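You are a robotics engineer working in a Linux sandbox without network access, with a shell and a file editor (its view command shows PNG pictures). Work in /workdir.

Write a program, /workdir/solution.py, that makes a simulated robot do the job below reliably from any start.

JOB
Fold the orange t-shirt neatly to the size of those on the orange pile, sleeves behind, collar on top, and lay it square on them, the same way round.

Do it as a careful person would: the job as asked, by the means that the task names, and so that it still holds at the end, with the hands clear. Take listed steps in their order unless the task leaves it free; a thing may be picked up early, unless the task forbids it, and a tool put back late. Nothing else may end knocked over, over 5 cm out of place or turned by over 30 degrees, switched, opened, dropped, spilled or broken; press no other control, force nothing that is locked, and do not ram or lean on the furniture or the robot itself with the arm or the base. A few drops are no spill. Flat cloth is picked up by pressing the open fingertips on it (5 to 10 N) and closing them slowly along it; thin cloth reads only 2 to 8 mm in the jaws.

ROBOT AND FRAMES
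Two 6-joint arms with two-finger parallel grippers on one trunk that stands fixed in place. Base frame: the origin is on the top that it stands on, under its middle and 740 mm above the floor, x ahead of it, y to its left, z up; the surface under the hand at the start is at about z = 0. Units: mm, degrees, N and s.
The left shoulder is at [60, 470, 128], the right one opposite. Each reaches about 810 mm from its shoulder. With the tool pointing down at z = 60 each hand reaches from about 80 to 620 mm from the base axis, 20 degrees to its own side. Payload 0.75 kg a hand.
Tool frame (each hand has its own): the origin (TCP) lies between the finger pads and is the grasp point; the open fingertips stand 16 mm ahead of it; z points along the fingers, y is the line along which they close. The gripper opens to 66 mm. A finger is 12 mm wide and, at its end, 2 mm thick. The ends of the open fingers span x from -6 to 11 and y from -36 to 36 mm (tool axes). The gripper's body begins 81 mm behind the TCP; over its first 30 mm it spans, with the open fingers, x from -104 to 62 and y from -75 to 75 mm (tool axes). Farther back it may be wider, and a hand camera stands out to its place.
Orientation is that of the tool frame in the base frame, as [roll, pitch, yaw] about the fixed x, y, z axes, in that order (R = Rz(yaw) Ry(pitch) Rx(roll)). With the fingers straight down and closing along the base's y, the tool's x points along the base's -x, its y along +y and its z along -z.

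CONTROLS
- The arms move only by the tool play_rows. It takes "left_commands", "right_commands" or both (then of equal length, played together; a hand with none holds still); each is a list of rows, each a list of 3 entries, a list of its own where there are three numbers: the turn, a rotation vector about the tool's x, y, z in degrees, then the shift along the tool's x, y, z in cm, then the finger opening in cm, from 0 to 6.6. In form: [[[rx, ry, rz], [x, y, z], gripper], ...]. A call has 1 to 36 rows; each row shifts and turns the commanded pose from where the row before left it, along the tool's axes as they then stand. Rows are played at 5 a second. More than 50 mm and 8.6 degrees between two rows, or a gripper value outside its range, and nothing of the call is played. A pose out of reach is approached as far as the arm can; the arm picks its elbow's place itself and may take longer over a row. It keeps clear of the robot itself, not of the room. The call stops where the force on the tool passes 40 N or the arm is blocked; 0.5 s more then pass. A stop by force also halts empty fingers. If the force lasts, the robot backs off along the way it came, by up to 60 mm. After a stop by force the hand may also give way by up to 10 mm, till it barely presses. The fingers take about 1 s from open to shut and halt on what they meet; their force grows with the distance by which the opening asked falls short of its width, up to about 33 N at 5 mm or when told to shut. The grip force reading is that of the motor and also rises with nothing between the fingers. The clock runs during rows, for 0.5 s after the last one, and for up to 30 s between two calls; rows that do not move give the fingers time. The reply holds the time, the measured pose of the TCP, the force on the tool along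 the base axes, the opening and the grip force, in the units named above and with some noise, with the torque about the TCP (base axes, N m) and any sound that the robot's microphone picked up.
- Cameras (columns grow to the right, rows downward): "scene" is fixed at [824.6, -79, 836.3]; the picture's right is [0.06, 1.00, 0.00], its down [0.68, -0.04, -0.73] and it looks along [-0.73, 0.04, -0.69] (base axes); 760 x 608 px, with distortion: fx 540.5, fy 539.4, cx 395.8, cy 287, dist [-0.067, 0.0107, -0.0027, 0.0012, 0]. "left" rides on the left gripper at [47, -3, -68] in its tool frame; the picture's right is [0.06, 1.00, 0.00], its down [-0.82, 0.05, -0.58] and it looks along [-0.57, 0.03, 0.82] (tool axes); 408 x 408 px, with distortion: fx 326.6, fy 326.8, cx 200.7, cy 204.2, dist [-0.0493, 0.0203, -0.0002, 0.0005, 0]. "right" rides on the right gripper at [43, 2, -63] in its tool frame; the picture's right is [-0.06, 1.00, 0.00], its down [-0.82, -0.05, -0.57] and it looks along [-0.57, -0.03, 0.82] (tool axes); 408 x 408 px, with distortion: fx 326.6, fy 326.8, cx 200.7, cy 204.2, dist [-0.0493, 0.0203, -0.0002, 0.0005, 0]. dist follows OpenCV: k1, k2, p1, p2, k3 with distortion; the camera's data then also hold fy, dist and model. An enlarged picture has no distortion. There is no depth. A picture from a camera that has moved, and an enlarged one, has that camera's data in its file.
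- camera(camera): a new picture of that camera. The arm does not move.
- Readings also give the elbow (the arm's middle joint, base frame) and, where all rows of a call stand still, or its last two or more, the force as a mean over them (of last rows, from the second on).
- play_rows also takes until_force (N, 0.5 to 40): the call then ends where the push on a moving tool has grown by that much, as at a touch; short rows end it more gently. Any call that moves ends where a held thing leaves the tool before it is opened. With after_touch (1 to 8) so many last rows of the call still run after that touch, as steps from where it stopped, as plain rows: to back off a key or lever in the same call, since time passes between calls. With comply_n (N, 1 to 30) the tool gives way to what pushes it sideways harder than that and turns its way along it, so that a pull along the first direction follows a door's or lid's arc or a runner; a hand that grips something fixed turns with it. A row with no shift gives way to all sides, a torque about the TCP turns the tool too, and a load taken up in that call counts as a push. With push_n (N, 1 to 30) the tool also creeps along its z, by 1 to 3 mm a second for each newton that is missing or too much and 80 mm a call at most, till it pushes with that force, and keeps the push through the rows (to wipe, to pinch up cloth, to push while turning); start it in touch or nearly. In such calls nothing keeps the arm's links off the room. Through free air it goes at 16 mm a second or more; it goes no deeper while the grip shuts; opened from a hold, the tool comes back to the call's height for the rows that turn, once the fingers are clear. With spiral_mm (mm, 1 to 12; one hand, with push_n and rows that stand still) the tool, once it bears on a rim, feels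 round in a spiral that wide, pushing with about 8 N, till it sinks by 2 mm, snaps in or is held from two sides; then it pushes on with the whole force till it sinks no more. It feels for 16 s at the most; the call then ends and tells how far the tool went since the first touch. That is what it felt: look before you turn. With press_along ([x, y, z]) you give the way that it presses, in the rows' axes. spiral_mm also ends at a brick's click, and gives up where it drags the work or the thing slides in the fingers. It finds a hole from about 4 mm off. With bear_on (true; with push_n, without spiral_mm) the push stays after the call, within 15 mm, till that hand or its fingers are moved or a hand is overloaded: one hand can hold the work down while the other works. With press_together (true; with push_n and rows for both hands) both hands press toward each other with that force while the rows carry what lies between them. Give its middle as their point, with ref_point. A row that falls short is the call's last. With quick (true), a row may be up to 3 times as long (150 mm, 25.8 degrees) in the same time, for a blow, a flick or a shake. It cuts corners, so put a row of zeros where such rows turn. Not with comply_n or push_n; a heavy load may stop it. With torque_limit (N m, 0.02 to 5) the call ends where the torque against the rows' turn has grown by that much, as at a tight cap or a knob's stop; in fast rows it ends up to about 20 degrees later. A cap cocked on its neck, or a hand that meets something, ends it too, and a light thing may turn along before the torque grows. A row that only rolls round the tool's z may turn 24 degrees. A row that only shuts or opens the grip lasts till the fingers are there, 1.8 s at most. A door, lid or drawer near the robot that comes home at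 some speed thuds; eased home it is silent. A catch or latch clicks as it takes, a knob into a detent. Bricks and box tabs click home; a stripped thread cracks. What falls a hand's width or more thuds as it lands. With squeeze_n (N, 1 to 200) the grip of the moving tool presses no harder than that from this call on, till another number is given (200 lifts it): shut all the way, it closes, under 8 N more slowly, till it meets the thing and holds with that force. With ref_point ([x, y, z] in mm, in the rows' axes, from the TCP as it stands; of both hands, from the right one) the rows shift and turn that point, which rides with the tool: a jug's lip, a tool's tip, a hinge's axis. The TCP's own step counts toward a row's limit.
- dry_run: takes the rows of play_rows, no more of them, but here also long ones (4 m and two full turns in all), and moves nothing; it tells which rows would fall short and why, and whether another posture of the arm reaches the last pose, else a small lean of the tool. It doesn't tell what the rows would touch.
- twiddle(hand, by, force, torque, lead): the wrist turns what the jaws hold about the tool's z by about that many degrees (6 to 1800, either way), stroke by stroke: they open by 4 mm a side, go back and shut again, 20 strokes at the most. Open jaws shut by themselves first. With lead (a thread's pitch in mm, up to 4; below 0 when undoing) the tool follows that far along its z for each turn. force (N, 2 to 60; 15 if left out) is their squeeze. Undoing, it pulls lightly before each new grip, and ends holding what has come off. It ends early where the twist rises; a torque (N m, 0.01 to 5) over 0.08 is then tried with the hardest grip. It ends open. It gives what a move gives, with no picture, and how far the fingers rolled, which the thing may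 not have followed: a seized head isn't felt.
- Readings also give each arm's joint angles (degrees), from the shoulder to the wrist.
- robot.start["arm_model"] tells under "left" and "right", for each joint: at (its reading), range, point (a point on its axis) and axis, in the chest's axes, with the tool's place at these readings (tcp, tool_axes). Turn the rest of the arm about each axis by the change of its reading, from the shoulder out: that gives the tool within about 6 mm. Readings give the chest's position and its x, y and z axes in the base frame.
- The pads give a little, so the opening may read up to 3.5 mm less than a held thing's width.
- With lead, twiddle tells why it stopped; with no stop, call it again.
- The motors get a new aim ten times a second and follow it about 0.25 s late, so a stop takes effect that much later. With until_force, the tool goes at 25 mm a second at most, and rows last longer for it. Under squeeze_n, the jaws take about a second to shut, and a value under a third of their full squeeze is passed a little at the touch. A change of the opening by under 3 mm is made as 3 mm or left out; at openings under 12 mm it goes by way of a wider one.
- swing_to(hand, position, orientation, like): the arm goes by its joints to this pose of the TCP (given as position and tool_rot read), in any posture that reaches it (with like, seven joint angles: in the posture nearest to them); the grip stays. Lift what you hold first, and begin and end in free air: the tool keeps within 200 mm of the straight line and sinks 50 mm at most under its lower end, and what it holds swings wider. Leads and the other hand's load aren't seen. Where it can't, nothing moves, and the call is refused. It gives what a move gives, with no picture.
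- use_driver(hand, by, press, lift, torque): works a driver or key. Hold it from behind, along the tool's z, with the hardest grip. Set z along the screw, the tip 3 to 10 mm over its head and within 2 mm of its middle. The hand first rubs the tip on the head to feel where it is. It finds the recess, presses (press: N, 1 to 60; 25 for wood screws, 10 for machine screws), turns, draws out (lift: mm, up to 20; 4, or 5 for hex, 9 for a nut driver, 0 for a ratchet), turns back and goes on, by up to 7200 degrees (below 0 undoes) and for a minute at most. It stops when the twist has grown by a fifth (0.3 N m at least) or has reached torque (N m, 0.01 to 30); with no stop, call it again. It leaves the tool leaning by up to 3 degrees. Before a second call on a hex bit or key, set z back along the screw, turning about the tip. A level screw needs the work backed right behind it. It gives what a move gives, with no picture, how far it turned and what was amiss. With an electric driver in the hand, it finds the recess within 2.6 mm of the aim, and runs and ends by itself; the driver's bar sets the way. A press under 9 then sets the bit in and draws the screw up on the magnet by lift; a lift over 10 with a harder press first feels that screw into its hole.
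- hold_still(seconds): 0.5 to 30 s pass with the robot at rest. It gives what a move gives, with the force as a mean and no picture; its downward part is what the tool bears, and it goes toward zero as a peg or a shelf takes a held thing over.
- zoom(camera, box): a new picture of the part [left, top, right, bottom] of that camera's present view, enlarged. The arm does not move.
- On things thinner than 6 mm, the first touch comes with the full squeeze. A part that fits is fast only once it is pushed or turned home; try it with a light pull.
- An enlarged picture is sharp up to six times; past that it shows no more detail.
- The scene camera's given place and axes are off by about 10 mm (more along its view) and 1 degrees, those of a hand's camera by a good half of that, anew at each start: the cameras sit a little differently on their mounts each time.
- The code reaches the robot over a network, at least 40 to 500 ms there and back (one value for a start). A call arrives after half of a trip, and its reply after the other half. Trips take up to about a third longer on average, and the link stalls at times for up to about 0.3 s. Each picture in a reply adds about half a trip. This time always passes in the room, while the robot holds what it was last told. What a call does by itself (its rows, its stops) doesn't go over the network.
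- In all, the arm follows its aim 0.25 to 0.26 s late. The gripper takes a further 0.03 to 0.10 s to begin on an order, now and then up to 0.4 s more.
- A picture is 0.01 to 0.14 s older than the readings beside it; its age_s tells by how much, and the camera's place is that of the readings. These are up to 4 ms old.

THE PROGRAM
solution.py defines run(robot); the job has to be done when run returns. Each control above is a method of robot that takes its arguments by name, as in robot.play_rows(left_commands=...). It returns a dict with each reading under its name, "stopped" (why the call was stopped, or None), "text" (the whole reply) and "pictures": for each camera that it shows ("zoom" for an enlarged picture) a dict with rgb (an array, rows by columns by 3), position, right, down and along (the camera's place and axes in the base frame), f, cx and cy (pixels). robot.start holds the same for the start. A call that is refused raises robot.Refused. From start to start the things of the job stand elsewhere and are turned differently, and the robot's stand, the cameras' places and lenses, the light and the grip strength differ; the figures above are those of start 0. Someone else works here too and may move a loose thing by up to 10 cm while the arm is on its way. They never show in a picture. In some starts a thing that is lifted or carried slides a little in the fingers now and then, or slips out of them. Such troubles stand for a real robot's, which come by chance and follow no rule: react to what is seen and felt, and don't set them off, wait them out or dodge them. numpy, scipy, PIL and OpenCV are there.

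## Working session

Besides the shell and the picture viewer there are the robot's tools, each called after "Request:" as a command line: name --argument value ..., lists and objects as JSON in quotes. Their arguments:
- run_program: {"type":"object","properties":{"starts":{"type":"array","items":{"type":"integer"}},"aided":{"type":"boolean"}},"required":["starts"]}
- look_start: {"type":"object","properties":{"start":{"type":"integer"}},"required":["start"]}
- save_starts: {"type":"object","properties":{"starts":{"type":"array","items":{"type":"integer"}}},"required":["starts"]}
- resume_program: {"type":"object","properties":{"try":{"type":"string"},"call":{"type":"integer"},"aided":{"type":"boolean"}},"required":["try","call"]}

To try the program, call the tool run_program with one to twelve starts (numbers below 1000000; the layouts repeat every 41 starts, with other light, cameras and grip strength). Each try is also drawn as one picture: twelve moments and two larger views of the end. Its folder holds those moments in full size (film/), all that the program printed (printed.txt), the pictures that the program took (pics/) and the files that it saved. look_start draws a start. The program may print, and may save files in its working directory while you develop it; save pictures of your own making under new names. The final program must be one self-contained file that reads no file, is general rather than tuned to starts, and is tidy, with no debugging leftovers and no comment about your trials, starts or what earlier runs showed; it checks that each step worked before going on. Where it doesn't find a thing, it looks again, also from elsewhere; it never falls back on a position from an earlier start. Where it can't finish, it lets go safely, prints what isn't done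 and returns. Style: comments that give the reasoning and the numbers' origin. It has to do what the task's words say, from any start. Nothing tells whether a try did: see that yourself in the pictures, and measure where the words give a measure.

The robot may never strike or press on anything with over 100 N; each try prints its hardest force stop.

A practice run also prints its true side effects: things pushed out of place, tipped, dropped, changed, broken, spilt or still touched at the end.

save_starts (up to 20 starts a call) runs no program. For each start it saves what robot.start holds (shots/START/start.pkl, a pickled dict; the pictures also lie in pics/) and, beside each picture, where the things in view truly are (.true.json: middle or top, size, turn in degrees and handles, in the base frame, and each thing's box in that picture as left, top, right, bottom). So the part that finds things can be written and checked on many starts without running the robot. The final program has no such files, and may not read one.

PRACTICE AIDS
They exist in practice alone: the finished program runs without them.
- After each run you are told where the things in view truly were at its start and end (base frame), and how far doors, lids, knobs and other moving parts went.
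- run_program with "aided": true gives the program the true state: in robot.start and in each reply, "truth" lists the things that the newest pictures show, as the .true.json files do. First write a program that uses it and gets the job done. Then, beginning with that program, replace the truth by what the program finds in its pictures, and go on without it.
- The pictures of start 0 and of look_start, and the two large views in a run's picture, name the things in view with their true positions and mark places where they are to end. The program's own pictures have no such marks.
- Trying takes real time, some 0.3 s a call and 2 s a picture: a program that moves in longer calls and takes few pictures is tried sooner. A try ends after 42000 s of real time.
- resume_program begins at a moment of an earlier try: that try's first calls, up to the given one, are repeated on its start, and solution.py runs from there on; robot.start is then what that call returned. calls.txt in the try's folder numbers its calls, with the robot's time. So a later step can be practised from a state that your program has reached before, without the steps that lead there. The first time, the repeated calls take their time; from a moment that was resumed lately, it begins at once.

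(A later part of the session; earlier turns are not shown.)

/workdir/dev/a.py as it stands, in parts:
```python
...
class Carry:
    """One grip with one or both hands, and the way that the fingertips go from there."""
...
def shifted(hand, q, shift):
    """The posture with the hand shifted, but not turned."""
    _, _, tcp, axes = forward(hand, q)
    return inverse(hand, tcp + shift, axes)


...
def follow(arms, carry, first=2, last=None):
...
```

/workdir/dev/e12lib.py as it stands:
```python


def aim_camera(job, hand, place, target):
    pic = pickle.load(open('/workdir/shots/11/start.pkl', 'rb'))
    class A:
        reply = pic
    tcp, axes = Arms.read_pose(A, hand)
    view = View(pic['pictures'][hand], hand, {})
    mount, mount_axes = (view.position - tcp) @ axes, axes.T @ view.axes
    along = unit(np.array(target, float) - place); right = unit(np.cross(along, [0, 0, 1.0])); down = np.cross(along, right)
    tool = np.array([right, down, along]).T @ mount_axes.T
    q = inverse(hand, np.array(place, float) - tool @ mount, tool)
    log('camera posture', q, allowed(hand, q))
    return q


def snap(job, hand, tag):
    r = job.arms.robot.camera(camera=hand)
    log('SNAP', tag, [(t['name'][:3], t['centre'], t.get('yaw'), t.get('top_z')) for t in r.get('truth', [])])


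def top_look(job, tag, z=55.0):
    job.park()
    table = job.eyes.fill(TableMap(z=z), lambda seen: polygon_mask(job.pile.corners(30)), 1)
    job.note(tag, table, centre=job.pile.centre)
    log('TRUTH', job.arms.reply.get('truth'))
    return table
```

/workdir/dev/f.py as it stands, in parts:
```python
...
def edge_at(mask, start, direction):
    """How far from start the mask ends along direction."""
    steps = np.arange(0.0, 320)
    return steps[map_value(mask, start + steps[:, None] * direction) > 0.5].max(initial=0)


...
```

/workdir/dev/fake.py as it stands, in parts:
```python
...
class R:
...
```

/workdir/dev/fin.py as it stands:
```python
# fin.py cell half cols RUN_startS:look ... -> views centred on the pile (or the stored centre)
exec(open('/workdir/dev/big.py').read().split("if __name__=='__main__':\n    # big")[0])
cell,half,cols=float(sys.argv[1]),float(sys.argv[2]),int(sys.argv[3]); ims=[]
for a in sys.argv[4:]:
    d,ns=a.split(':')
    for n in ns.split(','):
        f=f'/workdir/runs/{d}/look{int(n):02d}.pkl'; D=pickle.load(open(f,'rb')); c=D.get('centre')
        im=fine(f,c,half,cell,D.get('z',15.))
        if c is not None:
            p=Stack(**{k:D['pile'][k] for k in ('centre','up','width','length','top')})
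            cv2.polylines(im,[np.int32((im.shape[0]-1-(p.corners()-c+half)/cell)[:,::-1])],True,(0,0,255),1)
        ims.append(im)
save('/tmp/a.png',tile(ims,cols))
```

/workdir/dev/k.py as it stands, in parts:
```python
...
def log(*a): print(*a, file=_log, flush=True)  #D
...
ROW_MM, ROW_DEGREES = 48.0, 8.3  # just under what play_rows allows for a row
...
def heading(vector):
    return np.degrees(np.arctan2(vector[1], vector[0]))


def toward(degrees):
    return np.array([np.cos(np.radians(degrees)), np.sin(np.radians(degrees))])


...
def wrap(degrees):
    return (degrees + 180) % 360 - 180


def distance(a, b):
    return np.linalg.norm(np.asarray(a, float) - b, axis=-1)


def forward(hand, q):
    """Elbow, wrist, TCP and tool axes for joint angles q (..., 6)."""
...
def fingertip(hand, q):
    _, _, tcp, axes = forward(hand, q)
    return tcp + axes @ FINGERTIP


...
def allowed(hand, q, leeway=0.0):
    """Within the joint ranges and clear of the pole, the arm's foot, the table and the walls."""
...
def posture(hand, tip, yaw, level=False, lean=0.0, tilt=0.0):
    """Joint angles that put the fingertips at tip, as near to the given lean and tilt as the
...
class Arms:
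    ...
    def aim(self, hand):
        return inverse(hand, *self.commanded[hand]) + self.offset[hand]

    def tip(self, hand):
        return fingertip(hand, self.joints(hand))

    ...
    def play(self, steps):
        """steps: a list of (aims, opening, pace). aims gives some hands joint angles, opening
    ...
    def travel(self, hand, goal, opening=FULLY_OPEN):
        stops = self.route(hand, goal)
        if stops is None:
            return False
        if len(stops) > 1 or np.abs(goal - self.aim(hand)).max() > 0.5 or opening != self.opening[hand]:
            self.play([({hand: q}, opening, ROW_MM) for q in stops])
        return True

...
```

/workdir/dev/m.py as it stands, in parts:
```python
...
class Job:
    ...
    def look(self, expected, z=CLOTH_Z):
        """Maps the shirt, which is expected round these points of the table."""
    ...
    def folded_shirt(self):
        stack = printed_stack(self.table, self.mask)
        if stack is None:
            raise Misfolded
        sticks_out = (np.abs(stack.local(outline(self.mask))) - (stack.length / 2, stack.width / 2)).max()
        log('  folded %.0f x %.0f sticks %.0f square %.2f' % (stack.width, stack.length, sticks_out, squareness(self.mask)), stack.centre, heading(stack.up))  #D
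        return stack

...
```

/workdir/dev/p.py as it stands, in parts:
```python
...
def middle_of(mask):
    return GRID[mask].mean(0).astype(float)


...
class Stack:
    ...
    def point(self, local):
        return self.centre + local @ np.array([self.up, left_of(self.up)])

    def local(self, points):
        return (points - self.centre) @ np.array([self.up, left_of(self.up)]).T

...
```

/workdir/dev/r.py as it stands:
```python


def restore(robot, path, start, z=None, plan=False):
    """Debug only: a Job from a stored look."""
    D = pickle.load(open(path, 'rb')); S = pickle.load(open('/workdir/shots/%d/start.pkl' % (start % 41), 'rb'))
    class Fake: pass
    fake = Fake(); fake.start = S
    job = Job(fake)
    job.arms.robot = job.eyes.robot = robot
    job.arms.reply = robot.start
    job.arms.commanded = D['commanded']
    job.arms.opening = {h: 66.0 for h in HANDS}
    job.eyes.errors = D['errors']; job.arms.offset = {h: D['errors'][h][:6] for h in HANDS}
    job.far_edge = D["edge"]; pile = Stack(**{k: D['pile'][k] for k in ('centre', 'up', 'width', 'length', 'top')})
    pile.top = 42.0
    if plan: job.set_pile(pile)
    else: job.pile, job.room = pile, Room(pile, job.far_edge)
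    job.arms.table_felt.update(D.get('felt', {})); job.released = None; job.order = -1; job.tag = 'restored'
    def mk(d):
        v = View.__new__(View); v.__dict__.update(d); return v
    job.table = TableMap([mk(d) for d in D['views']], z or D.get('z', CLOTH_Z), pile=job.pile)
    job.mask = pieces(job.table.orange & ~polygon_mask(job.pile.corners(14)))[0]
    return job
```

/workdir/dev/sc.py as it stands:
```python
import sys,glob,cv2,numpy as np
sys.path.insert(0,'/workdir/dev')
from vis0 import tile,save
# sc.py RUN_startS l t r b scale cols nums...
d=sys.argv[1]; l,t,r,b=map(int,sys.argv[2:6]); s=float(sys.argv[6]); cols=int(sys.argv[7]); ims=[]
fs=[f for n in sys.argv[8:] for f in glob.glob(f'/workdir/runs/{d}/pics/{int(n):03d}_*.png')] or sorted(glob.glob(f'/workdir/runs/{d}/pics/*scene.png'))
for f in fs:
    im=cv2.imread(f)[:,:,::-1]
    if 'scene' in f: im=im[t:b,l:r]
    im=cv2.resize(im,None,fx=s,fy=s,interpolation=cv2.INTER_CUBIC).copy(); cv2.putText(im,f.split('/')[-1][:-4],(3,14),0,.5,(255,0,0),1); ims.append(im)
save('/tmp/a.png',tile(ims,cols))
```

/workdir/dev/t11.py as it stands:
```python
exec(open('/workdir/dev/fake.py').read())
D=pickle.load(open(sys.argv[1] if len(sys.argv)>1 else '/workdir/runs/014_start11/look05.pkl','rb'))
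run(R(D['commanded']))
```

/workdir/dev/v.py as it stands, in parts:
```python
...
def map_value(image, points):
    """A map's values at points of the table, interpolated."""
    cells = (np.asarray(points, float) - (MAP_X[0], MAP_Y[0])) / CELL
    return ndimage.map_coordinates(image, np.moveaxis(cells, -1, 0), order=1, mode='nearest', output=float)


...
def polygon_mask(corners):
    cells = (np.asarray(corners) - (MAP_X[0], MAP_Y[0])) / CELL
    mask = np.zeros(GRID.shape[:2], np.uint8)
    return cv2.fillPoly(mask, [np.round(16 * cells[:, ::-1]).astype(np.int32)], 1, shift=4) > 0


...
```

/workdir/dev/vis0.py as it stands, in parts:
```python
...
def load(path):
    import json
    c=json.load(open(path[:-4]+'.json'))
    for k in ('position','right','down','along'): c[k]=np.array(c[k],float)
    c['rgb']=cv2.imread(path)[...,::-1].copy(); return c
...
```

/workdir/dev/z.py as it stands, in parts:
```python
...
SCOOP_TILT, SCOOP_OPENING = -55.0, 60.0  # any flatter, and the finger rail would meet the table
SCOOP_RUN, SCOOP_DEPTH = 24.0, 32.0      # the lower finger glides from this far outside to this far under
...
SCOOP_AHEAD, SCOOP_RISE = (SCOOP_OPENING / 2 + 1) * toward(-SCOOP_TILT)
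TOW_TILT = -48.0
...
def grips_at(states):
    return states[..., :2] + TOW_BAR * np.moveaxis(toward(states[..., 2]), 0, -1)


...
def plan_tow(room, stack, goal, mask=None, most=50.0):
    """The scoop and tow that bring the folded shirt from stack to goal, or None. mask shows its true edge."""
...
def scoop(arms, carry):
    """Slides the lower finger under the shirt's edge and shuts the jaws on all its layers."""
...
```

View /tmp/a.png

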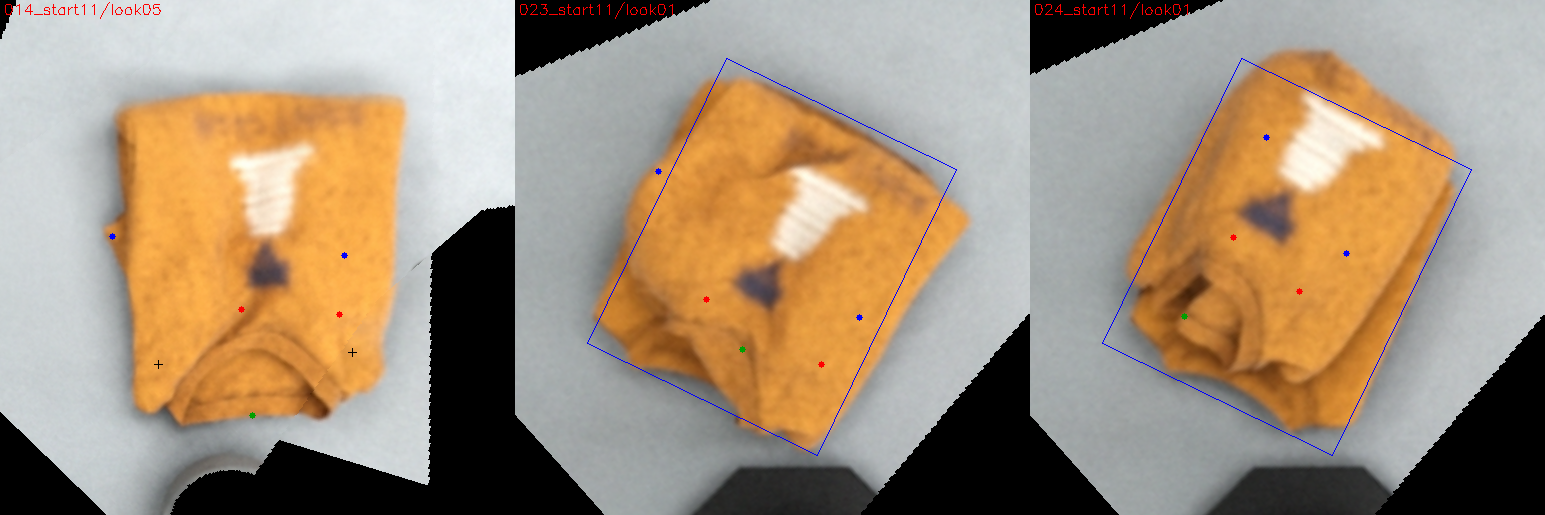

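```bash
cd /workdir/dev
cat >> e12lib.py <<'E'


def slip_out(arms, hand, out, opening=30.0):
    q = arms.aim(hand)
    arms.holding = set()
    arms.play([({hand: q}, opening, ROW_MM)])
    arms.play([({hand: shifted(hand, q, [*(d * out), z])}, None, 20) for d, z in ((45, 8), (60, 60))])
E
cat > e15.py <<'E'


def run(robot):
    job = restore(robot, '/workdir/runs/014_start11/look05.pkl', 11, 15.0)
    arms, pile = job.arms, job.pile
    stack = job.folded_shirt()
    lead = 222.0
    out = toward(heading(stack.up) + lead)
    edge = np.array([291.0, 75.0])
    yaw = heading(out) - 90
    rows = [[*(edge + (step - SCOOP_AHEAD) * out), SCOOP_RISE, yaw, 0, SCOOP_TILT] for step in (SCOOP_RUN - 8, -44)]
    grip = edge - 55 * out
    rows += [[*(grip + d * out), z, yaw, 0, tilt] for d, z, tilt in ((5, 80, -45), (0, 140, -35), (-15, 200, -20), (-15, 290, -5))]
    o2 = toward(heading(pile.up) + lead); y2 = yaw + wrap(heading(o2) - heading(out))
    goal = pile.point(stack.local(edge - 45 * out))
    rows += [[*(grip + goal) / 2, 300, (yaw + y2) / 2, 0, -5]]
    rows += [[*(goal - d * o2), 42 + h, y2, 0, tilt] for d, h, tilt in ((205, 255, -5), (200, 210, -10), (150, 175, -20), (95, 130, -30), (45, 80, -40), (0, 30, -48))]
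    carry = Carry({'left': np.array(rows)}, SCOOP_OPENING, 22.0, (0,)); carry.floor = 0.0
    log(carry.ways, carry.paths, carry.strain)
    scoop(arms, carry)
    log('grip', stack.local(arms.tip('left')[:2]))
    log(arms.travel('right', aim_camera(job, 'right', [430, -260, 190], [200, 0, 130])))
    for i in range(3, 7):
        follow(arms, carry, i, i + 1)
        snap(job, 'right', i)
    follow(arms, carry, 7, 9)
    log(arms.travel('right', aim_camera(job, 'right', [380, 30, 250], [290, 480, 150])))
    snap(job, 'right', 8)
    for i in range(9, 14):
        follow(arms, carry, i, i + 1)
        snap(job, 'right', i)
    slip_out(arms, 'left', o2)
    snap(job, 'right', 'free')
    top_look(job, 'final')
E
./build.sh k.py v.py c.py y.py p.py s.py a.py g.py f.py z.py m.py r.py e12lib.py e15.py
rm -f /tmp/log.txt; OMP_NUM_THREADS=1 python t11.py; cut -c1-200 /tmp/log.txt | grep -v "play\|glide\|SNAP"
```

```text
2114 ../solution.py
  folded 186 x 228 sticks 14 square 0.86 [186.  -18.9] 179.82961544509746
{'left': array([[289.7,  73.8,  25.4, -48.2,   0. , -55. ],
       [245. ,  33.8,  25.4, -48.2,   0. , -55. ],
       [253.7,  41.7,  80. , -48.2,   0. , -45. ],
       [250. ,  38.3, 140. , -48.2,   0. , -35. ],
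       [238.8,  28.3, 200. , -48.2,   0. , -20. ],
       [238.8,  28.3, 290. , -48.2,   0. ,  -5. ],
       [329.4, 270.2, 300. , -61. ,   0. ,  -5. ],
       [211.7, 445.2, 297. , -73.9,   0. ,  -5. ],
       [216.5, 446.6, 252. , -73.9,   0. , -10. ],
       [264.6, 460.5, 217. , -73.9,   0. , -20. ],
       [317.4, 475.7, 172. , -73.9,   0. , -30. ],
       [365.5, 489.6, 122. , -73.9,   0. , -40. ],
       [408.7, 502.1,  72. , -73.9,   0. , -48. ]])} {'left': array([[-37.7,  27.2,  89.3, -54.2,  83. ,  27.5],
       [-37.7,  35.9,  92.7, -56.1,  76.1,  37.6],
       [-45.2,  34.9,  94.7, -60.2,  70.6,  35.3],
       [-46.7,  26. ,  91.5, -48.1,  71.8,  21.2],
       [-51. ,  20.4,  83.5, -36. ,  77. ,   5.8],
       [-59.2,  20.3,  67.1, -19.6,  88.7, -11.2],
       [-66.4,  26.4,  37.2,  -3.4, 110.1, -19.8],
       [-33.9,  -0.2,  73.4,  -4.7, 109. ,  25.7],
       [-12.8, -31.1, 102.6,   2.2, 115.3,  62.1],
       [ -4.6, -30.7, 111.5,  -3.7, 108.6,  68.4],
       [  1.8, -15.6, 108.1,  -5.1, 106.8,  75. ],
       [  5.3,   2.2, 100.7,  -5.6, 106.6,  79. ],
       [  7.2,  20.4,  89.3,  -6.1, 109.8,  81.1],
       [  8.4,  37.8,  74.3,  -6.4, 115.6,  82.1]])} 0.05525115823705264
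grip [-58.8 -52.9]
camera posture [ 17.5  43.1  93.   92.2 124.3  46.6] False
False
camera posture [ 49.6  46.5  70.6 130.   70.7  44.3] True
True
LOOK 1 final 1 t 48.900000000000006 []
TRUTH None
```

```bash
cd /workdir/dev; sed -i 's/\[430, -260, 190\], \[200, 0, 130\]/[380, -330, 190], [220, 0, 120]/' e15.py; ./build.sh k.py v.py c.py y.py p.py s.py a.py g.py f.py z.py m.py r.py e12lib.py e15.py
rm -f /tmp/log.txt; OMP_NUM_THREADS=1 python t11.py; grep -A1 "camera post" /tmp/log.txt | cut -c1-100
cat > after.sh <<'E'
#!/bin/bash
# after.sh RUN: snaps + final view of the newest experiment -> /tmp/a.png
cd /workdir/runs; d=$(ls -d $1_*); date; grep "SNAP\|TRUTH\|grip\|TROUB\|NOTE" $d/log.txt | cut -c1-${2:-200} | sed "s/, None//g; s/\.0//g"; cd /workdir/dev
python fin.py 0.88 180 1 $d:$(ls ../runs/$d | grep look | cut -c5-6 | tail -1); cp /tmp/a.png ../runs/$d/pics/999_top.png
python sc.py $d 0 0 760 608 0.85 4 $(ls ../runs/$d/pics | grep "png" | cut -c1-3 | grep -v "^000" | sort -u)
E
chmod +x after.sh
```

```text
2114 ../solution.py
camera posture [  7.9  32.6 116.1  88.3 119.9  31.3] True
  play t=17.5 rows 16 sim 3.7 real 0 r tip [ 338.6 -243.5  183.5] err [0. 0. 0.] F [0 0 0] w 5.0/0
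--
camera posture [ 49.6  46.5  70.6 130.   70.7  44.3] True
  play t=30.3 rows 9 sim 2.3 real 0 r tip [361.7 123.9 241. ] err [ 0. -0.  0.] F [0 0 0] w 5.0/0
```

Request:
resume_program --try "014_start11" --call 255 --aided true

```text
start 11: the program crashed; ended at 577 s after 34 calls; force stops 0; side effects: none; picture: runs/025_start11/film.png
truly, at the start (base frame, mm): orange t-shirt middle [423.0, -30.0, 28.0], its own corners (two of the hem, then the upper outer ends) [[484.0, -54.0, 2.0], [464.0, 36.0, 2.0], [437.0, 66.0, 1.0], [459.0, -116.0, 1.0]], the middle of its top edge [326.0, 0.0, 2.0], 21% lying open; folded orange t-shirt middle [316.0, 475.0, 31.0], turned 63.0 degrees; folded orange t-shirt middle [323.0, 476.0, 10.0], turned 61.0 degrees
truly, at the end (base frame, mm): orange t-shirt middle [320.0, 455.0, 57.0], its own corners (two of the hem, then the upper outer ends) [[249.0, 406.0, 42.0], [293.0, 457.0, 85.0], [367.0, 529.0, 43.0], [244.0, 361.0, 5.0]], the middle of its top edge [231.0, 504.0, 46.0], 27% lying open; folded orange t-shirt middle [316.0, 475.0, 31.0], turned 63.0 degrees; folded orange t-shirt middle [323.0, 476.0, 10.0], turned 61.0 degrees
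Traceback (most recent call last):
  File "solution.py", line 2112, in run
    slip_out(arms, 'left', o2)
    ~~~~~~~~^^^^^^^^^^^^^^^^^^
  File "solution.py", line 2080, in slip_out
    arms.play([({hand: shifted(hand, q, [*(d * out), z])}, None, 20) for d, z in ((45, 8), (60, 60))])
    ~~~~~~~~~^^^^^^^^^^^^^^^^^^^^^^^^^^^^^^^^^^^^^^^^^^^^^^^^^^^^^^^^^^^^^^^^^^^^^^^^^^^^^^^^^^^^^^^^^
  File "solution.py", line 244, in play
    raise Blocked(trouble)
<run_path>.Blocked: left hand out of reach, approached as far as the arm can
```

```bash
/workdir/dev/after.sh 025
```

```text
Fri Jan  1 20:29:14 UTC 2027
grip [-58.3 -52.4]
SNAP 3 [('ora', [213, -7, 28], 104), ('fol', [316, 475, 31], 63), ('fol', [323, 476, 10], 61)]
SNAP 4 [('ora', [229, 10, 54], 168)]
SNAP 5 [('ora', [238, 18, 90], 233)]
SNAP 6 [('ora', [250, 24, 173], 335)]
SNAP 8 [('ora', [226, 438, 180], 344), ('fol', [316, 475, 31], 63), ('fol', [323, 476, 10], 61)]
SNAP 9 [('ora', [228, 438, 140], 299), ('fol', [316, 475, 31], 63), ('fol', [323, 476, 10], 61)]
SNAP 10 [('ora', [252, 441, 111], 258), ('fol', [316, 475, 31], 63), ('fol', [323, 476, 10], 61)]
SNAP 11 [('ora', [277, 445, 86], 211), ('fol', [316, 475, 31], 63), ('fol', [323, 476, 10], 61)]
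SNAP 12 [('ora', [297, 450, 70], 157), ('fol', [316, 475, 31], 63), ('fol', [323, 476, 10], 61)]
SNAP 13 [('ora', [321, 455, 58], 104), ('fol', [316, 475, 31], 63), ('fol', [323, 476, 10], 61)]
TROUBLE left hand out of reach, approached as far as the arm can row 4 (row 4: joint 5 at its end (1 is at the shoulder); short by 7 mm and 0 degrees)Traceback (most recent call last):
  File "/workdir/dev/fin.py", line 7, in <module>
    f=f'/workdir/runs/{d}/look{int(n):02d}.pkl'; D=pickle.load(open(f,'rb')); c=D.get('centre')
                               ~~~^^^
ValueError: invalid literal for int() with base 10: ''
```

View /tmp/a.png

```text
read_image /tmp/a.png failed: ret.returncode=1, ret.stderr=b'convert: the picture is 5252x1314 pixels; each side may be at most 4096\n'
```

```bash
cd /workdir/dev; rm ../runs/025_start11/pics/999_top.png; python sc.py 025_start11 0 0 760 608 0.85 4 $(ls ../runs/025_start11/pics | grep "png" | cut -c1-3 | grep -v "^000" | sort -u); sed -i 's/| tail -1); cp/| tail -1) \&\& cp/' after.sh
```

```text
(no output)
```

View /tmp/a.png

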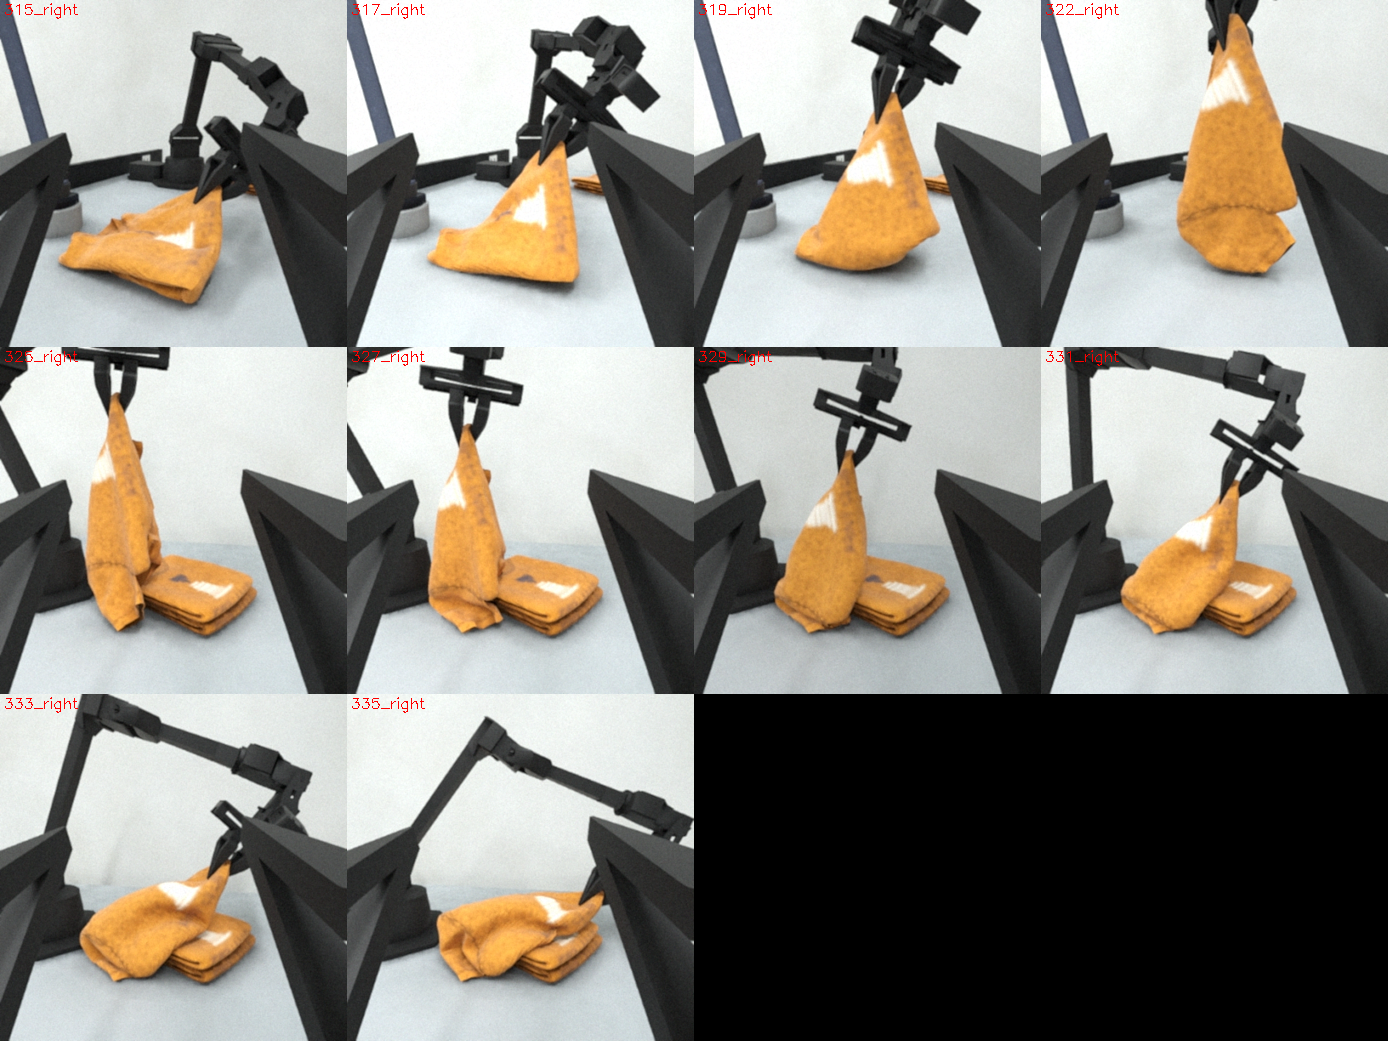

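```bash
cd /workdir/dev
cat > e16.py <<'E'


LEAD, HIGH, PACE, LAST = 292.0, 36.0, 48.0, (200, 220, 240)
LEADS = np.array([LEAD])


def tow_rows(room, states):
    grips, top = grips_at(states), room.pile.top
    gaps = map_value(room.to_pile, grips)
    to_end = np.cumsum(np.r_[0, distance(grips[1:], grips[:-1])[::-1]])[::-1]
    rail_gaps = map_value(room.to_pile, grips + 110 * toward(states[:, 2]).T)
    z = np.maximum(np.interp(gaps, [20, 110, 160], [top + HIGH, top + 20, 36]), np.interp(rail_gaps, [80, 140], [top + 22, 36]))
    z = np.minimum(z, top + 30 + 0.5 * to_end)
    return np.array([[*grip, height, angle - 90, 0, TOW_TILT] for grip, height, angle in zip(grips, z, states[:, 2])])


def tow_courses(start, end):
    angle = start[2]; courses = []
    for first in (0, 40):
        for last in LAST:
            a, b = start[:2] + first * toward(angle), end[:2] - last * toward(end[2])
            middle = angle + wrap(heading(b - a) - angle)
            final = middle + wrap(end[2] - middle)
            courses.append([start, [*a, angle], [*a, middle], [*b, middle], [*b, final], [*end[:2], final]])
    return np.array(courses)


def run(robot):
    job = restore(robot, '/workdir/runs/014_start11/look05.pkl', 11, 15.0)
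    arms = job.arms
    stack = job.folded_shirt()
    carry = plan_tow(job.room, stack, job.pile, job.mask, 300)
    log(np.c_[carry.ways['left'], carry.paths['left'][1:]], carry.strain)
    scoop(arms, carry)
    log('grip', stack.local(arms.tip('left')[:2]), carry.hitch.grip)
    n = len(carry.paths['left'])
    follow(arms, carry, 3, n - 6)
    log(arms.travel('right', aim_camera(job, 'right', [300, 60, 400], [270, 380, 30])))
    snap(job, 'right', 'start'); snap(job, 'left', 'start')
    for i in range(n - 6, n - 3):
        follow(arms, carry, i, i + 1)
        snap(job, 'right', i); snap(job, 'left', i)
    carry.pace = PACE
    follow(arms, carry, n - 3)
    snap(job, 'right', 'end')
    slip_out(arms, 'left', toward(carry.states[-1, 2]))
    snap(job, 'right', 'free')
    top_look(job, 'final')
E
python - <<'E'
s=open('/workdir/dev/e12lib.py').read()
s=s.replace("    arms.play([({hand: shifted(hand, q, [*(d * out), z])}, None, 20) for d, z in ((45, 8), (60, 60))])","""    tip, axes = fingertip(hand, q), forward(hand, q)[3]
    steps = []
    for d, z in ((40, 10), (55, 60)):
        q2 = shifted(hand, q, [*(d * out), z])
        if not allowed(hand, q2):
            yaw = heading(-axes[:, 0]); flip = np.sign(toward(yaw + 90) @ out)
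            q2 = posture(hand, tip + [*(d * out), z], yaw, tilt=flip * TOW_TILT)
        steps.append(({hand: q2}, None, 20))
    arms.play(steps)""")
open('/workdir/dev/e12lib.py','w').write(s)
E
./build.sh k.py v.py c.py y.py p.py s.py a.py g.py f.py z.py m.py r.py e12lib.py e16.py
rm -f /tmp/log.txt; OMP_NUM_THREADS=1 python t11.py; cut -c1-200 /tmp/log.txt | grep -v "play\|glide\|SNAP"
```

```text
2136 ../solution.py
  folded 186 x 228 sticks 14 square 0.86 [186.  -18.9] 179.82961544509746Traceback (most recent call last):
  File "/workdir/dev/t11.py", line 3, in <module>
    run(R(D['commanded']))
    ~~~^^^^^^^^^^^^^^^^^^^
  File "<string>", line 2121, in run
AttributeError: 'NoneType' object has no attribute 'ways'
```

```bash
cd /workdir/dev; sed -i 's/^LEAD, HIGH, PACE, LAST = .*/LEAD, HIGH, PACE, LAST = 270.0, 32.0, 48.0, (200, 220, 240)/' e16.py; ./build.sh k.py v.py c.py y.py p.py s.py a.py g.py f.py z.py m.py r.py e12lib.py e16.py
rm -f /tmp/log.txt; OMP_NUM_THREADS=1 python t11.py; cut -c1-200 /tmp/log.txt | grep -v "play\|glide\|SNAP"
```

```text
2136 ../solution.py
  folded 186 x 228 sticks 14 square 0.86 [186.  -18.9] 179.82961544509746
[[ 206.3   94.2   25.4  359.8    0.   -55.   -53.1    9.5  142.5 -122.    35.6   61. ]
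 [ 206.1   38.2   25.4  359.8    0.   -55.   -59.7   15.   132.7 -124.8   30.4   57.6]
 [ 194.6   47.7   36.   363.8    0.   -48.   -64.3    8.8  132.8 -114.2   17.7   40.3]
 [ 192.    87.7   36.   363.8    0.   -48.   -60.9    3.7  140.5 -115.8   20.6   44.8]
 [ 189.3  127.6   36.   363.8    0.   -48.   -56.4   -1.5  147.6 -113.9   23.8   46.7]
 [ 186.6  167.6   36.   363.8    0.   -48.   -50.3   -6.8  154.2 -108.5   27.4   46.5]
 [ 183.9  207.5   49.4  363.8    0.   -48.   -37.1  -13.1  156.5  -84.3   38.2   32.7]
 [ 181.2  247.5   64.   363.8    0.   -48.   -31.2  -24.   155.9  -58.6   43.3    9.7]
 [ 178.5  287.5   64.   363.8    0.   -48.   -13.7  -14.2  150.6  -49.5   65.4   20.5]
 [ 175.9  327.4   64.   363.8    0.   -48.    -4.8   -2.4  143.7  -38.8   79.8   26.6]
 [ 204.4  326.9   64.6  353.9    0.   -48.     1.1   -6.5  146.3  -44.9   74.3   40.2]
 [ 232.4  321.4   65.6  344.     0.   -48.     1.3   -7.7  145.8  -49.3   69.4   47.1]
 [ 259.   311.2   65.8  334.1    0.   -48.    -3.3    1.   135.3  -45.7   73.4   48.3]
 [ 276.4  347.2   71.1  334.1    0.   -48.     4.     2.9  131.3  -41.1   78.4   50.7]
 [ 293.9  383.2   74.   334.1    0.   -48.    10.4    5.8  126.5  -37.1   82.8   53.1]
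 [ 311.4  419.2   74.   334.1    0.   -48.    15.9    9.7  121.   -33.7   86.5   55.5]
 [ 328.9  455.2   74.   334.1    0.   -48.    16.4   11.8  113.5  -25.2   88.6   52.5]
 [ 346.3  491.1   74.   334.1    0.   -48.    14.4   16.8  103.7  -14.2   93.8   48.4]
 [ 363.8  527.1   72.   334.1    0.   -48.    11.1   30.4   87.4   -1.2  109.5   48.1]] 1.5294842681945522
grip [-20.  -57.2] [-20.  -67.1]
camera posture [ 57.1  21.9  68.1  68.3  40.4 103.5] True
True
LOOK 1 final 1 t 42.2 []
TRUTH None
```

Request:
resume_program --try "014_start11" --call 255 --aided true

```text
start 11: the program ran to its end; ended at 580 s after 33 calls; force stops 0; side effects: none; picture: runs/026_start11/film.png
truly, at the start (base frame, mm): orange t-shirt middle [423.0, -30.0, 28.0], its own corners (two of the hem, then the upper outer ends) [[484.0, -54.0, 2.0], [464.0, 36.0, 2.0], [437.0, 66.0, 1.0], [459.0, -116.0, 1.0]], the middle of its top edge [326.0, 0.0, 2.0], 21% lying open; folded orange t-shirt middle [316.0, 475.0, 31.0], turned 63.0 degrees; folded orange t-shirt middle [323.0, 476.0, 10.0], turned 61.0 degrees
truly, at the end (base frame, mm): orange t-shirt middle [317.0, 468.0, 53.0], its own corners (two of the hem, then the upper outer ends) [[238.0, 453.0, 42.0], [287.0, 516.0, 70.0], [370.0, 546.0, 43.0], [268.0, 425.0, 40.0]], the middle of its top edge [233.0, 546.0, 45.0], 26% lying open
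```

```bash
/workdir/dev/after.sh 026 160
```

```text
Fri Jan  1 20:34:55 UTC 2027
grip [-20.6 -56.6] [-20.  -67.1]
SNAP start [('ora', [221, 272, 30], 90), ('fol', [316, 475, 31], 63), ('fol', [323, 476, 10], 61)]
SNAP start [('ora', [221, 272, 30], 90), ('fol', [316, 475, 31], 63), ('fol', [323, 476, 10], 61)]
SNAP 14 [('ora', [243, 297, 33], 95), ('fol', [316, 475, 31], 63), ('fol', [323, 476, 10], 61)]
SNAP 14 [('ora', [243, 297, 32], 94), ('fol', [316, 475, 31], 63), ('fol', [323, 476, 10], 61)]
SNAP 15 [('ora', [261, 327, 36], 97), ('fol', [316, 475, 31], 63), ('fol', [323, 476, 10], 61)]
SNAP 15 [('ora', [261, 328, 36], 97), ('fol', [316, 475, 31], 63), ('fol', [323, 476, 10], 61)]
SNAP 16 [('ora', [280, 358, 38], 96), ('fol', [320, 482, 31], 63), ('fol', [323, 477, 10], 60)]
SNAP 16 [('ora', [280, 358, 38], 96), ('fol', [320, 482, 31], 63), ('fol', [323, 477, 10], 60)]
SNAP end [('ora', [319, 468, 57], 100), ('fol', [335, 520, 31], 59), ('fol', [329, 493, 10], 60)]
SNAP free [('ora', [317, 468, 53], 91), ('fol', [335, 520, 31], 59), ('fol', [329, 493, 10], 60)]
TRUTH [{'name': 'orange t-shirt', 'centre': [317, 468, 53], 'corners': [[185, 476, 21], [329, 338, 34], [438, 485, 53], [304, 574, 6
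```

View /tmp/a.png

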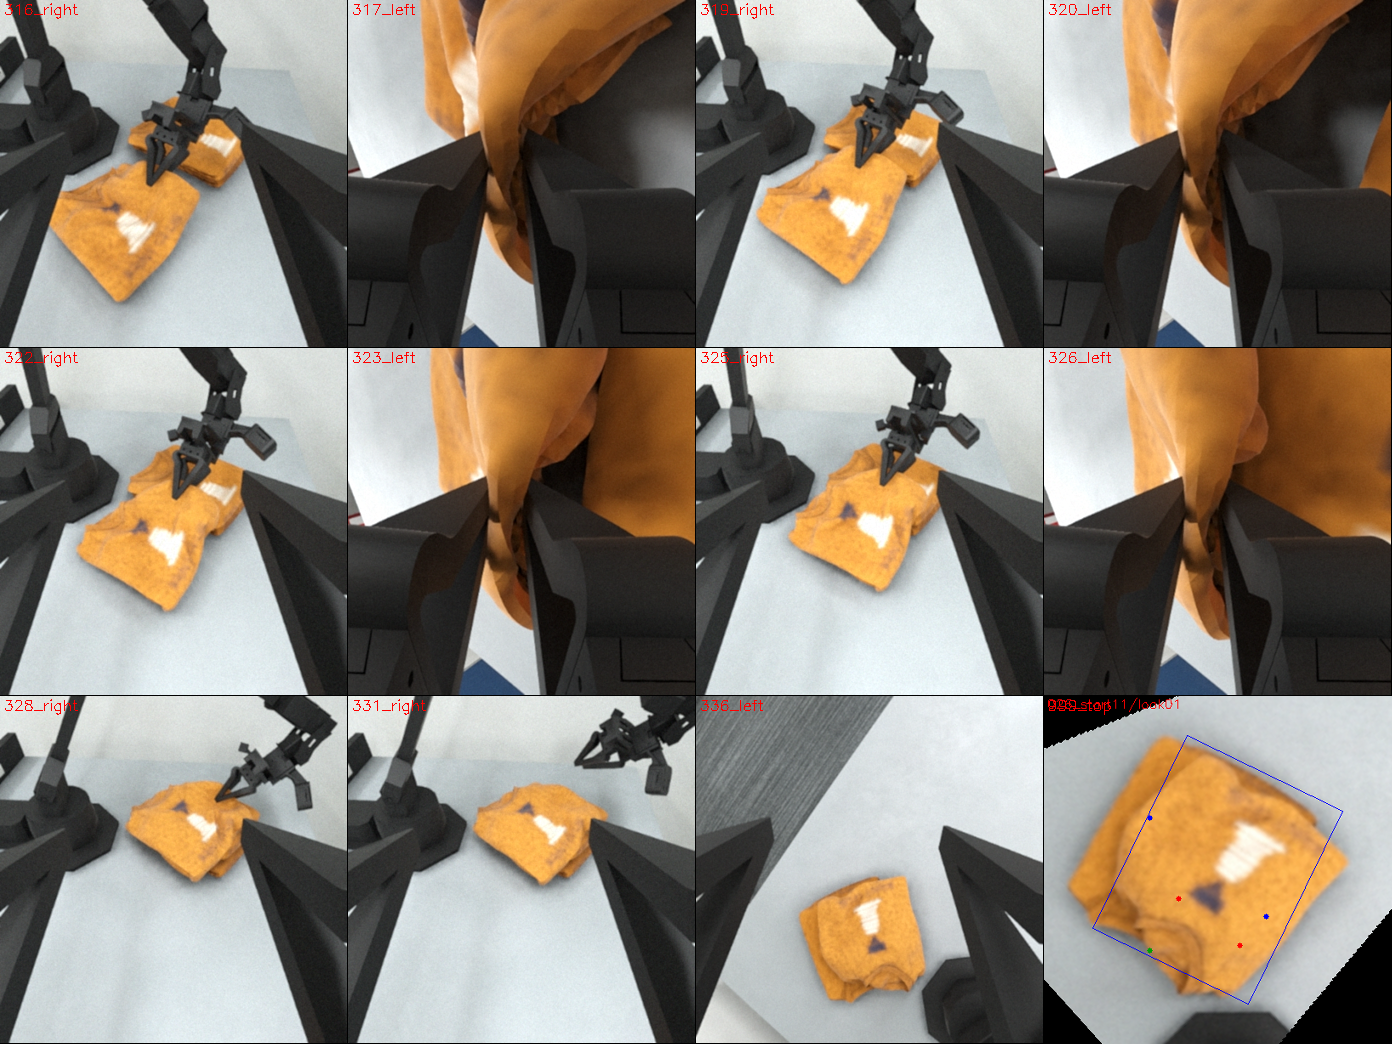

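```bash
cd /workdir/dev
cat > e17.py <<'E'


def flip(job, edge, out_angle, collar, lay_angle, floor, cam, tag):
    arms = job.arms
    out, o2 = toward(out_angle), toward(lay_angle)
    yaw = out_angle - 90
    rows = [[*(edge + (step - SCOOP_AHEAD) * out), SCOOP_RISE, yaw, 0, SCOOP_TILT] for step in (SCOOP_RUN, -SCOOP_DEPTH)]
    grip = edge - 50 * out
    rows += [[*(grip + d * out), z, yaw, 0, tilt] for d, z, tilt in ((0, 80, -45), (-15, 140, -30), (-35, 200, -15), (-40, 250, 0))]
    y2 = yaw + wrap(lay_angle + 180 - out_angle)
    rows += [[*(grip + collar) / 2, 260, (yaw + y2) / 2, 0, 0]]
    rows += [[*(collar + d * o2), floor + h, y2, 0, tilt] for d, h, tilt in ((-25, 215, 0), (-15, 172, 5), (45, 135, 18), (100, 100, 30), (145, 62, 38), (178, 28, 42))]
    carry = Carry({'left': np.array(rows)}, SCOOP_OPENING, 22.0, (0,)); carry.floor = 0.0
    log(np.c_[carry.ways['left'], carry.paths['left'][1:]], carry.strain)
    scoop(arms, carry)
    follow(arms, carry, 3, 9)
    log(arms.travel('right', aim_camera(job, 'right', *cam)))
    snap(job, 'right', tag)
    for i, j in ((9, 11), (11, 12), (12, 13), (13, 14)):
        follow(arms, carry, i, j)
        snap(job, 'right', i)
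    slip_out(arms, 'left', o2)


def run(robot):
    job = restore(robot, '/workdir/runs/014_start11/look05.pkl', 11, 15.0)
    pile = job.pile
    flip(job, np.array([293.0, -19.0]), 0.0, np.array([300.0, -10.0]), 90.0, 0.0, ([380, -330, 200], [290, 80, 80]), 'table')
    job.look(np.array([[200, -20], [400, -20], [400, 230], [200, 230.0]]), 15.0)
    c = middle_of(job.mask)
    edge = c + toward(90) * (edge_at(job.mask, c, toward(90)) - 5)
    log('NOTE', c, edge)
    flip(job, edge, 90.0, pile.centre + pile.up * pile.length / 2, heading(-pile.up), 42.0, ([380, 30, 250], [290, 480, 120]), 'pile')
    top_look(job, 'final')
E
./build.sh k.py v.py c.py y.py p.py s.py a.py g.py f.py z.py m.py r.py e12lib.py e17.py
cat > /tmp/x.py <<'E'
exec(open('/workdir/dev/fake.py').read())
D=pickle.load(open('/workdir/runs/014_start11/look05.pkl','rb'))
def lk(s,*a): s.mask=polygon_mask(np.array([[205, -10], [395, -10], [395, 218], [205, 218.0]]))
Job.look=lk
run(R(D['commanded']))
E
rm -f /tmp/log.txt; OMP_NUM_THREADS=1 python /tmp/x.py; cut -c1-200 /tmp/log.txt | grep -v "play\|glide\|SNAP"
```

```text
2122 ../solution.py
[[ 299.2  -19.    25.4  -90.     0.   -55.   -46.5   66.2   33.5  -51.1  105.  -146.9]
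 [ 243.2  -19.    25.4  -90.     0.   -55.   -52.5   63.8   37.5  -47.4  107.9 -148.1]
 [ 243.   -19.    80.   -90.     0.   -45.   -54.4   53.4   41.8  -40.4  105.9 -150.5]
 [ 228.   -19.   140.   -90.     0.   -30.   -59.5   41.4   46.3  -29.   102.2 -154.6]
 [ 208.   -19.   200.   -90.     0.   -15.   -66.5   34.    43.8  -16.2  103.1 -160.7]
 [ 203.   -19.   250.   -90.     0.     0.   -72.3   26.1   46.3   -3.1   98.  -163. ]
 [ 271.5  -14.5  260.  -135.     0.     0.   -61.1   31.8   35.8  -12.7  101.2 -108.9]
 [ 300.   -35.   215.  -180.     0.     0.   -63.7   33.6   41.1   -1.6   90.5  -64.6]
 [ 300.   -25.   172.  -180.     0.     5.   -64.8   38.1   40.5    2.4   94.7  -64.7]
 [ 300.    35.   135.  -180.     0.    18.   -56.6   17.4   83.5  -10.9   64.4  -53.2]
 [ 300.    90.   100.  -180.     0.    30.   -48.3    6.9  109.2  -28.5   44.3  -31.1]
 [ 300.   135.    62.  -180.     0.    38.   -39.8    4.7  124.7  -52.8   36.4    0. ]
 [ 300.   168.    28.  -180.     0.    42.   -33.     7.2  132.8  -70.6   36.5   25.1]] 0.22541893672323288
camera posture [  5.8  27.2 121.6  94.7 109.8  29.8] True
True
NOTE [301. 104.] [301. 213.]
[[301.  219.2  25.4   0.    0.  -55.  -16.9  10.2 141.4 -85.3  51.8  54.6]
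 [301.  163.2  25.4   0.    0.  -55.  -28.1  12.7 136.8 -93.3  46.4  51.8]
 [301.  163.   80.    0.    0.  -45.  -32.4   0.2 130.4 -64.1  41.6  15.1]
 [301.  148.  140.    0.    0.  -30.  -41.3  -3.1 113.4 -28.3  52.4 -27.3]
 [301.  128.  200.    0.    0.  -15.  -49.6   3.2  89.8 -10.   75.6 -48.1]
 [301.  123.  250.    0.    0.    0.  -54.9  14.   64.3   0.  101.7 -54.9]
 [258.8 343.5 260.   32.1   0.    0.  -31.9 -22.4 103.3   0.   99.1 -64. ]
 [194.1 535.  257.   64.1   0.    0.    9.  -34.  113.3  12.8 109.  -51.2]
 [203.1 530.6 214.   64.1   0.    5.    8.5 -34.6 121.6  11.1  99.9 -53.8]
 [257.1 504.4 177.   64.1   0.   18.    1.7 -18.3 117.8   8.3  96.5 -62.7]
 [306.6 480.4 142.   64.1   0.   30.   -5.7   0.7 108.5  10.1  99.1 -70.7]
 [347.1 460.7 104.   64.1   0.   38.   -9.1  16.1  98.7  10.5 101.8 -74.4]
 [376.7 446.3  70.   64.1   0.   42.  -10.7  27.   90.4  10.4 103.4 -76.1]] 0.05395337900044713
camera posture [ 49.1  45.2  71.8 126.8  68.6  45.7] True
True
LOOK 1 final 1 t 79.30000000000001 []
TRUTH None
```

Request:
resume_program --try "014_start11" --call 255 --aided true

```text
start 11: the program ran to its end; ended at 636 s after 58 calls; force stops 0; side effects: none; picture: runs/027_start11/film.png
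truly, at the start (base frame, mm): orange t-shirt middle [423.0, -30.0, 28.0], its own corners (two of the hem, then the upper outer ends) [[484.0, -54.0, 2.0], [464.0, 36.0, 2.0], [437.0, 66.0, 1.0], [459.0, -116.0, 1.0]], the middle of its top edge [326.0, 0.0, 2.0], 21% lying open; folded orange t-shirt middle [316.0, 475.0, 31.0], turned 63.0 degrees; folded orange t-shirt middle [323.0, 476.0, 10.0], turned 61.0 degrees
truly, at the end (base frame, mm): orange t-shirt middle [301.0, 480.0, 57.0], its own corners (two of the hem, then the upper outer ends) [[197.0, 497.0, 38.0], [269.0, 520.0, 45.0], [282.0, 616.0, 8.0], [183.0, 438.0, 1.0]], the middle of its top edge [257.0, 522.0, 43.0], 29% lying open
```

```bash
cd /workdir/dev; python fin.py 0.88 180 1 027_start11:1 && cp /tmp/a.png ../runs/027_start11/pics/998_mid.png; ./after.sh 027 160
```

```text
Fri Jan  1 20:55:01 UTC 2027
SNAP table [('ora', [309, -43, 110], 248)]
SNAP 9 [('ora', [306, -14, 54], 162)]
SNAP 11 [('ora', [305, 16, 45], 126), ('fol', [316, 475, 31], 63), ('fol', [323, 476, 10], 61)]
SNAP 12 [('ora', [305, 46, 34], 93), ('fol', [316, 475, 31], 63), ('fol', [323, 476, 10], 61)]
SNAP 13 [('ora', [306, 74, 26], 77), ('fol', [316, 475, 31], 63), ('fol', [323, 476, 10], 61)]
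NOTE [309.2  76.2] [309.2 191.2]
SNAP pile [('ora', [203, 526, 160], 299), ('fol', [316, 475, 31], 63), ('fol', [323, 476, 10], 61)]
SNAP 9 [('ora', [232, 510, 90], 217), ('fol', [316, 475, 31], 63), ('fol', [323, 476, 10], 61)]
SNAP 11 [('ora', [255, 500, 77], 180), ('fol', [316, 475, 31], 63), ('fol', [323, 476, 10], 61)]
SNAP 12 [('ora', [277, 490, 66], 138), ('fol', [316, 475, 31], 63), ('fol', [323, 476, 10], 61)]
SNAP 13 [('ora', [301, 479, 58], 103), ('fol', [316, 475, 31], 63), ('fol', [323, 476, 10], 61)]
TRUTH [{'name': 'orange t-shirt', 'centre': [301, 480, 57], 'corners': [[166, 445, 18], [331, 386, 56], [420, 465, 67], [293, 624, 3
```

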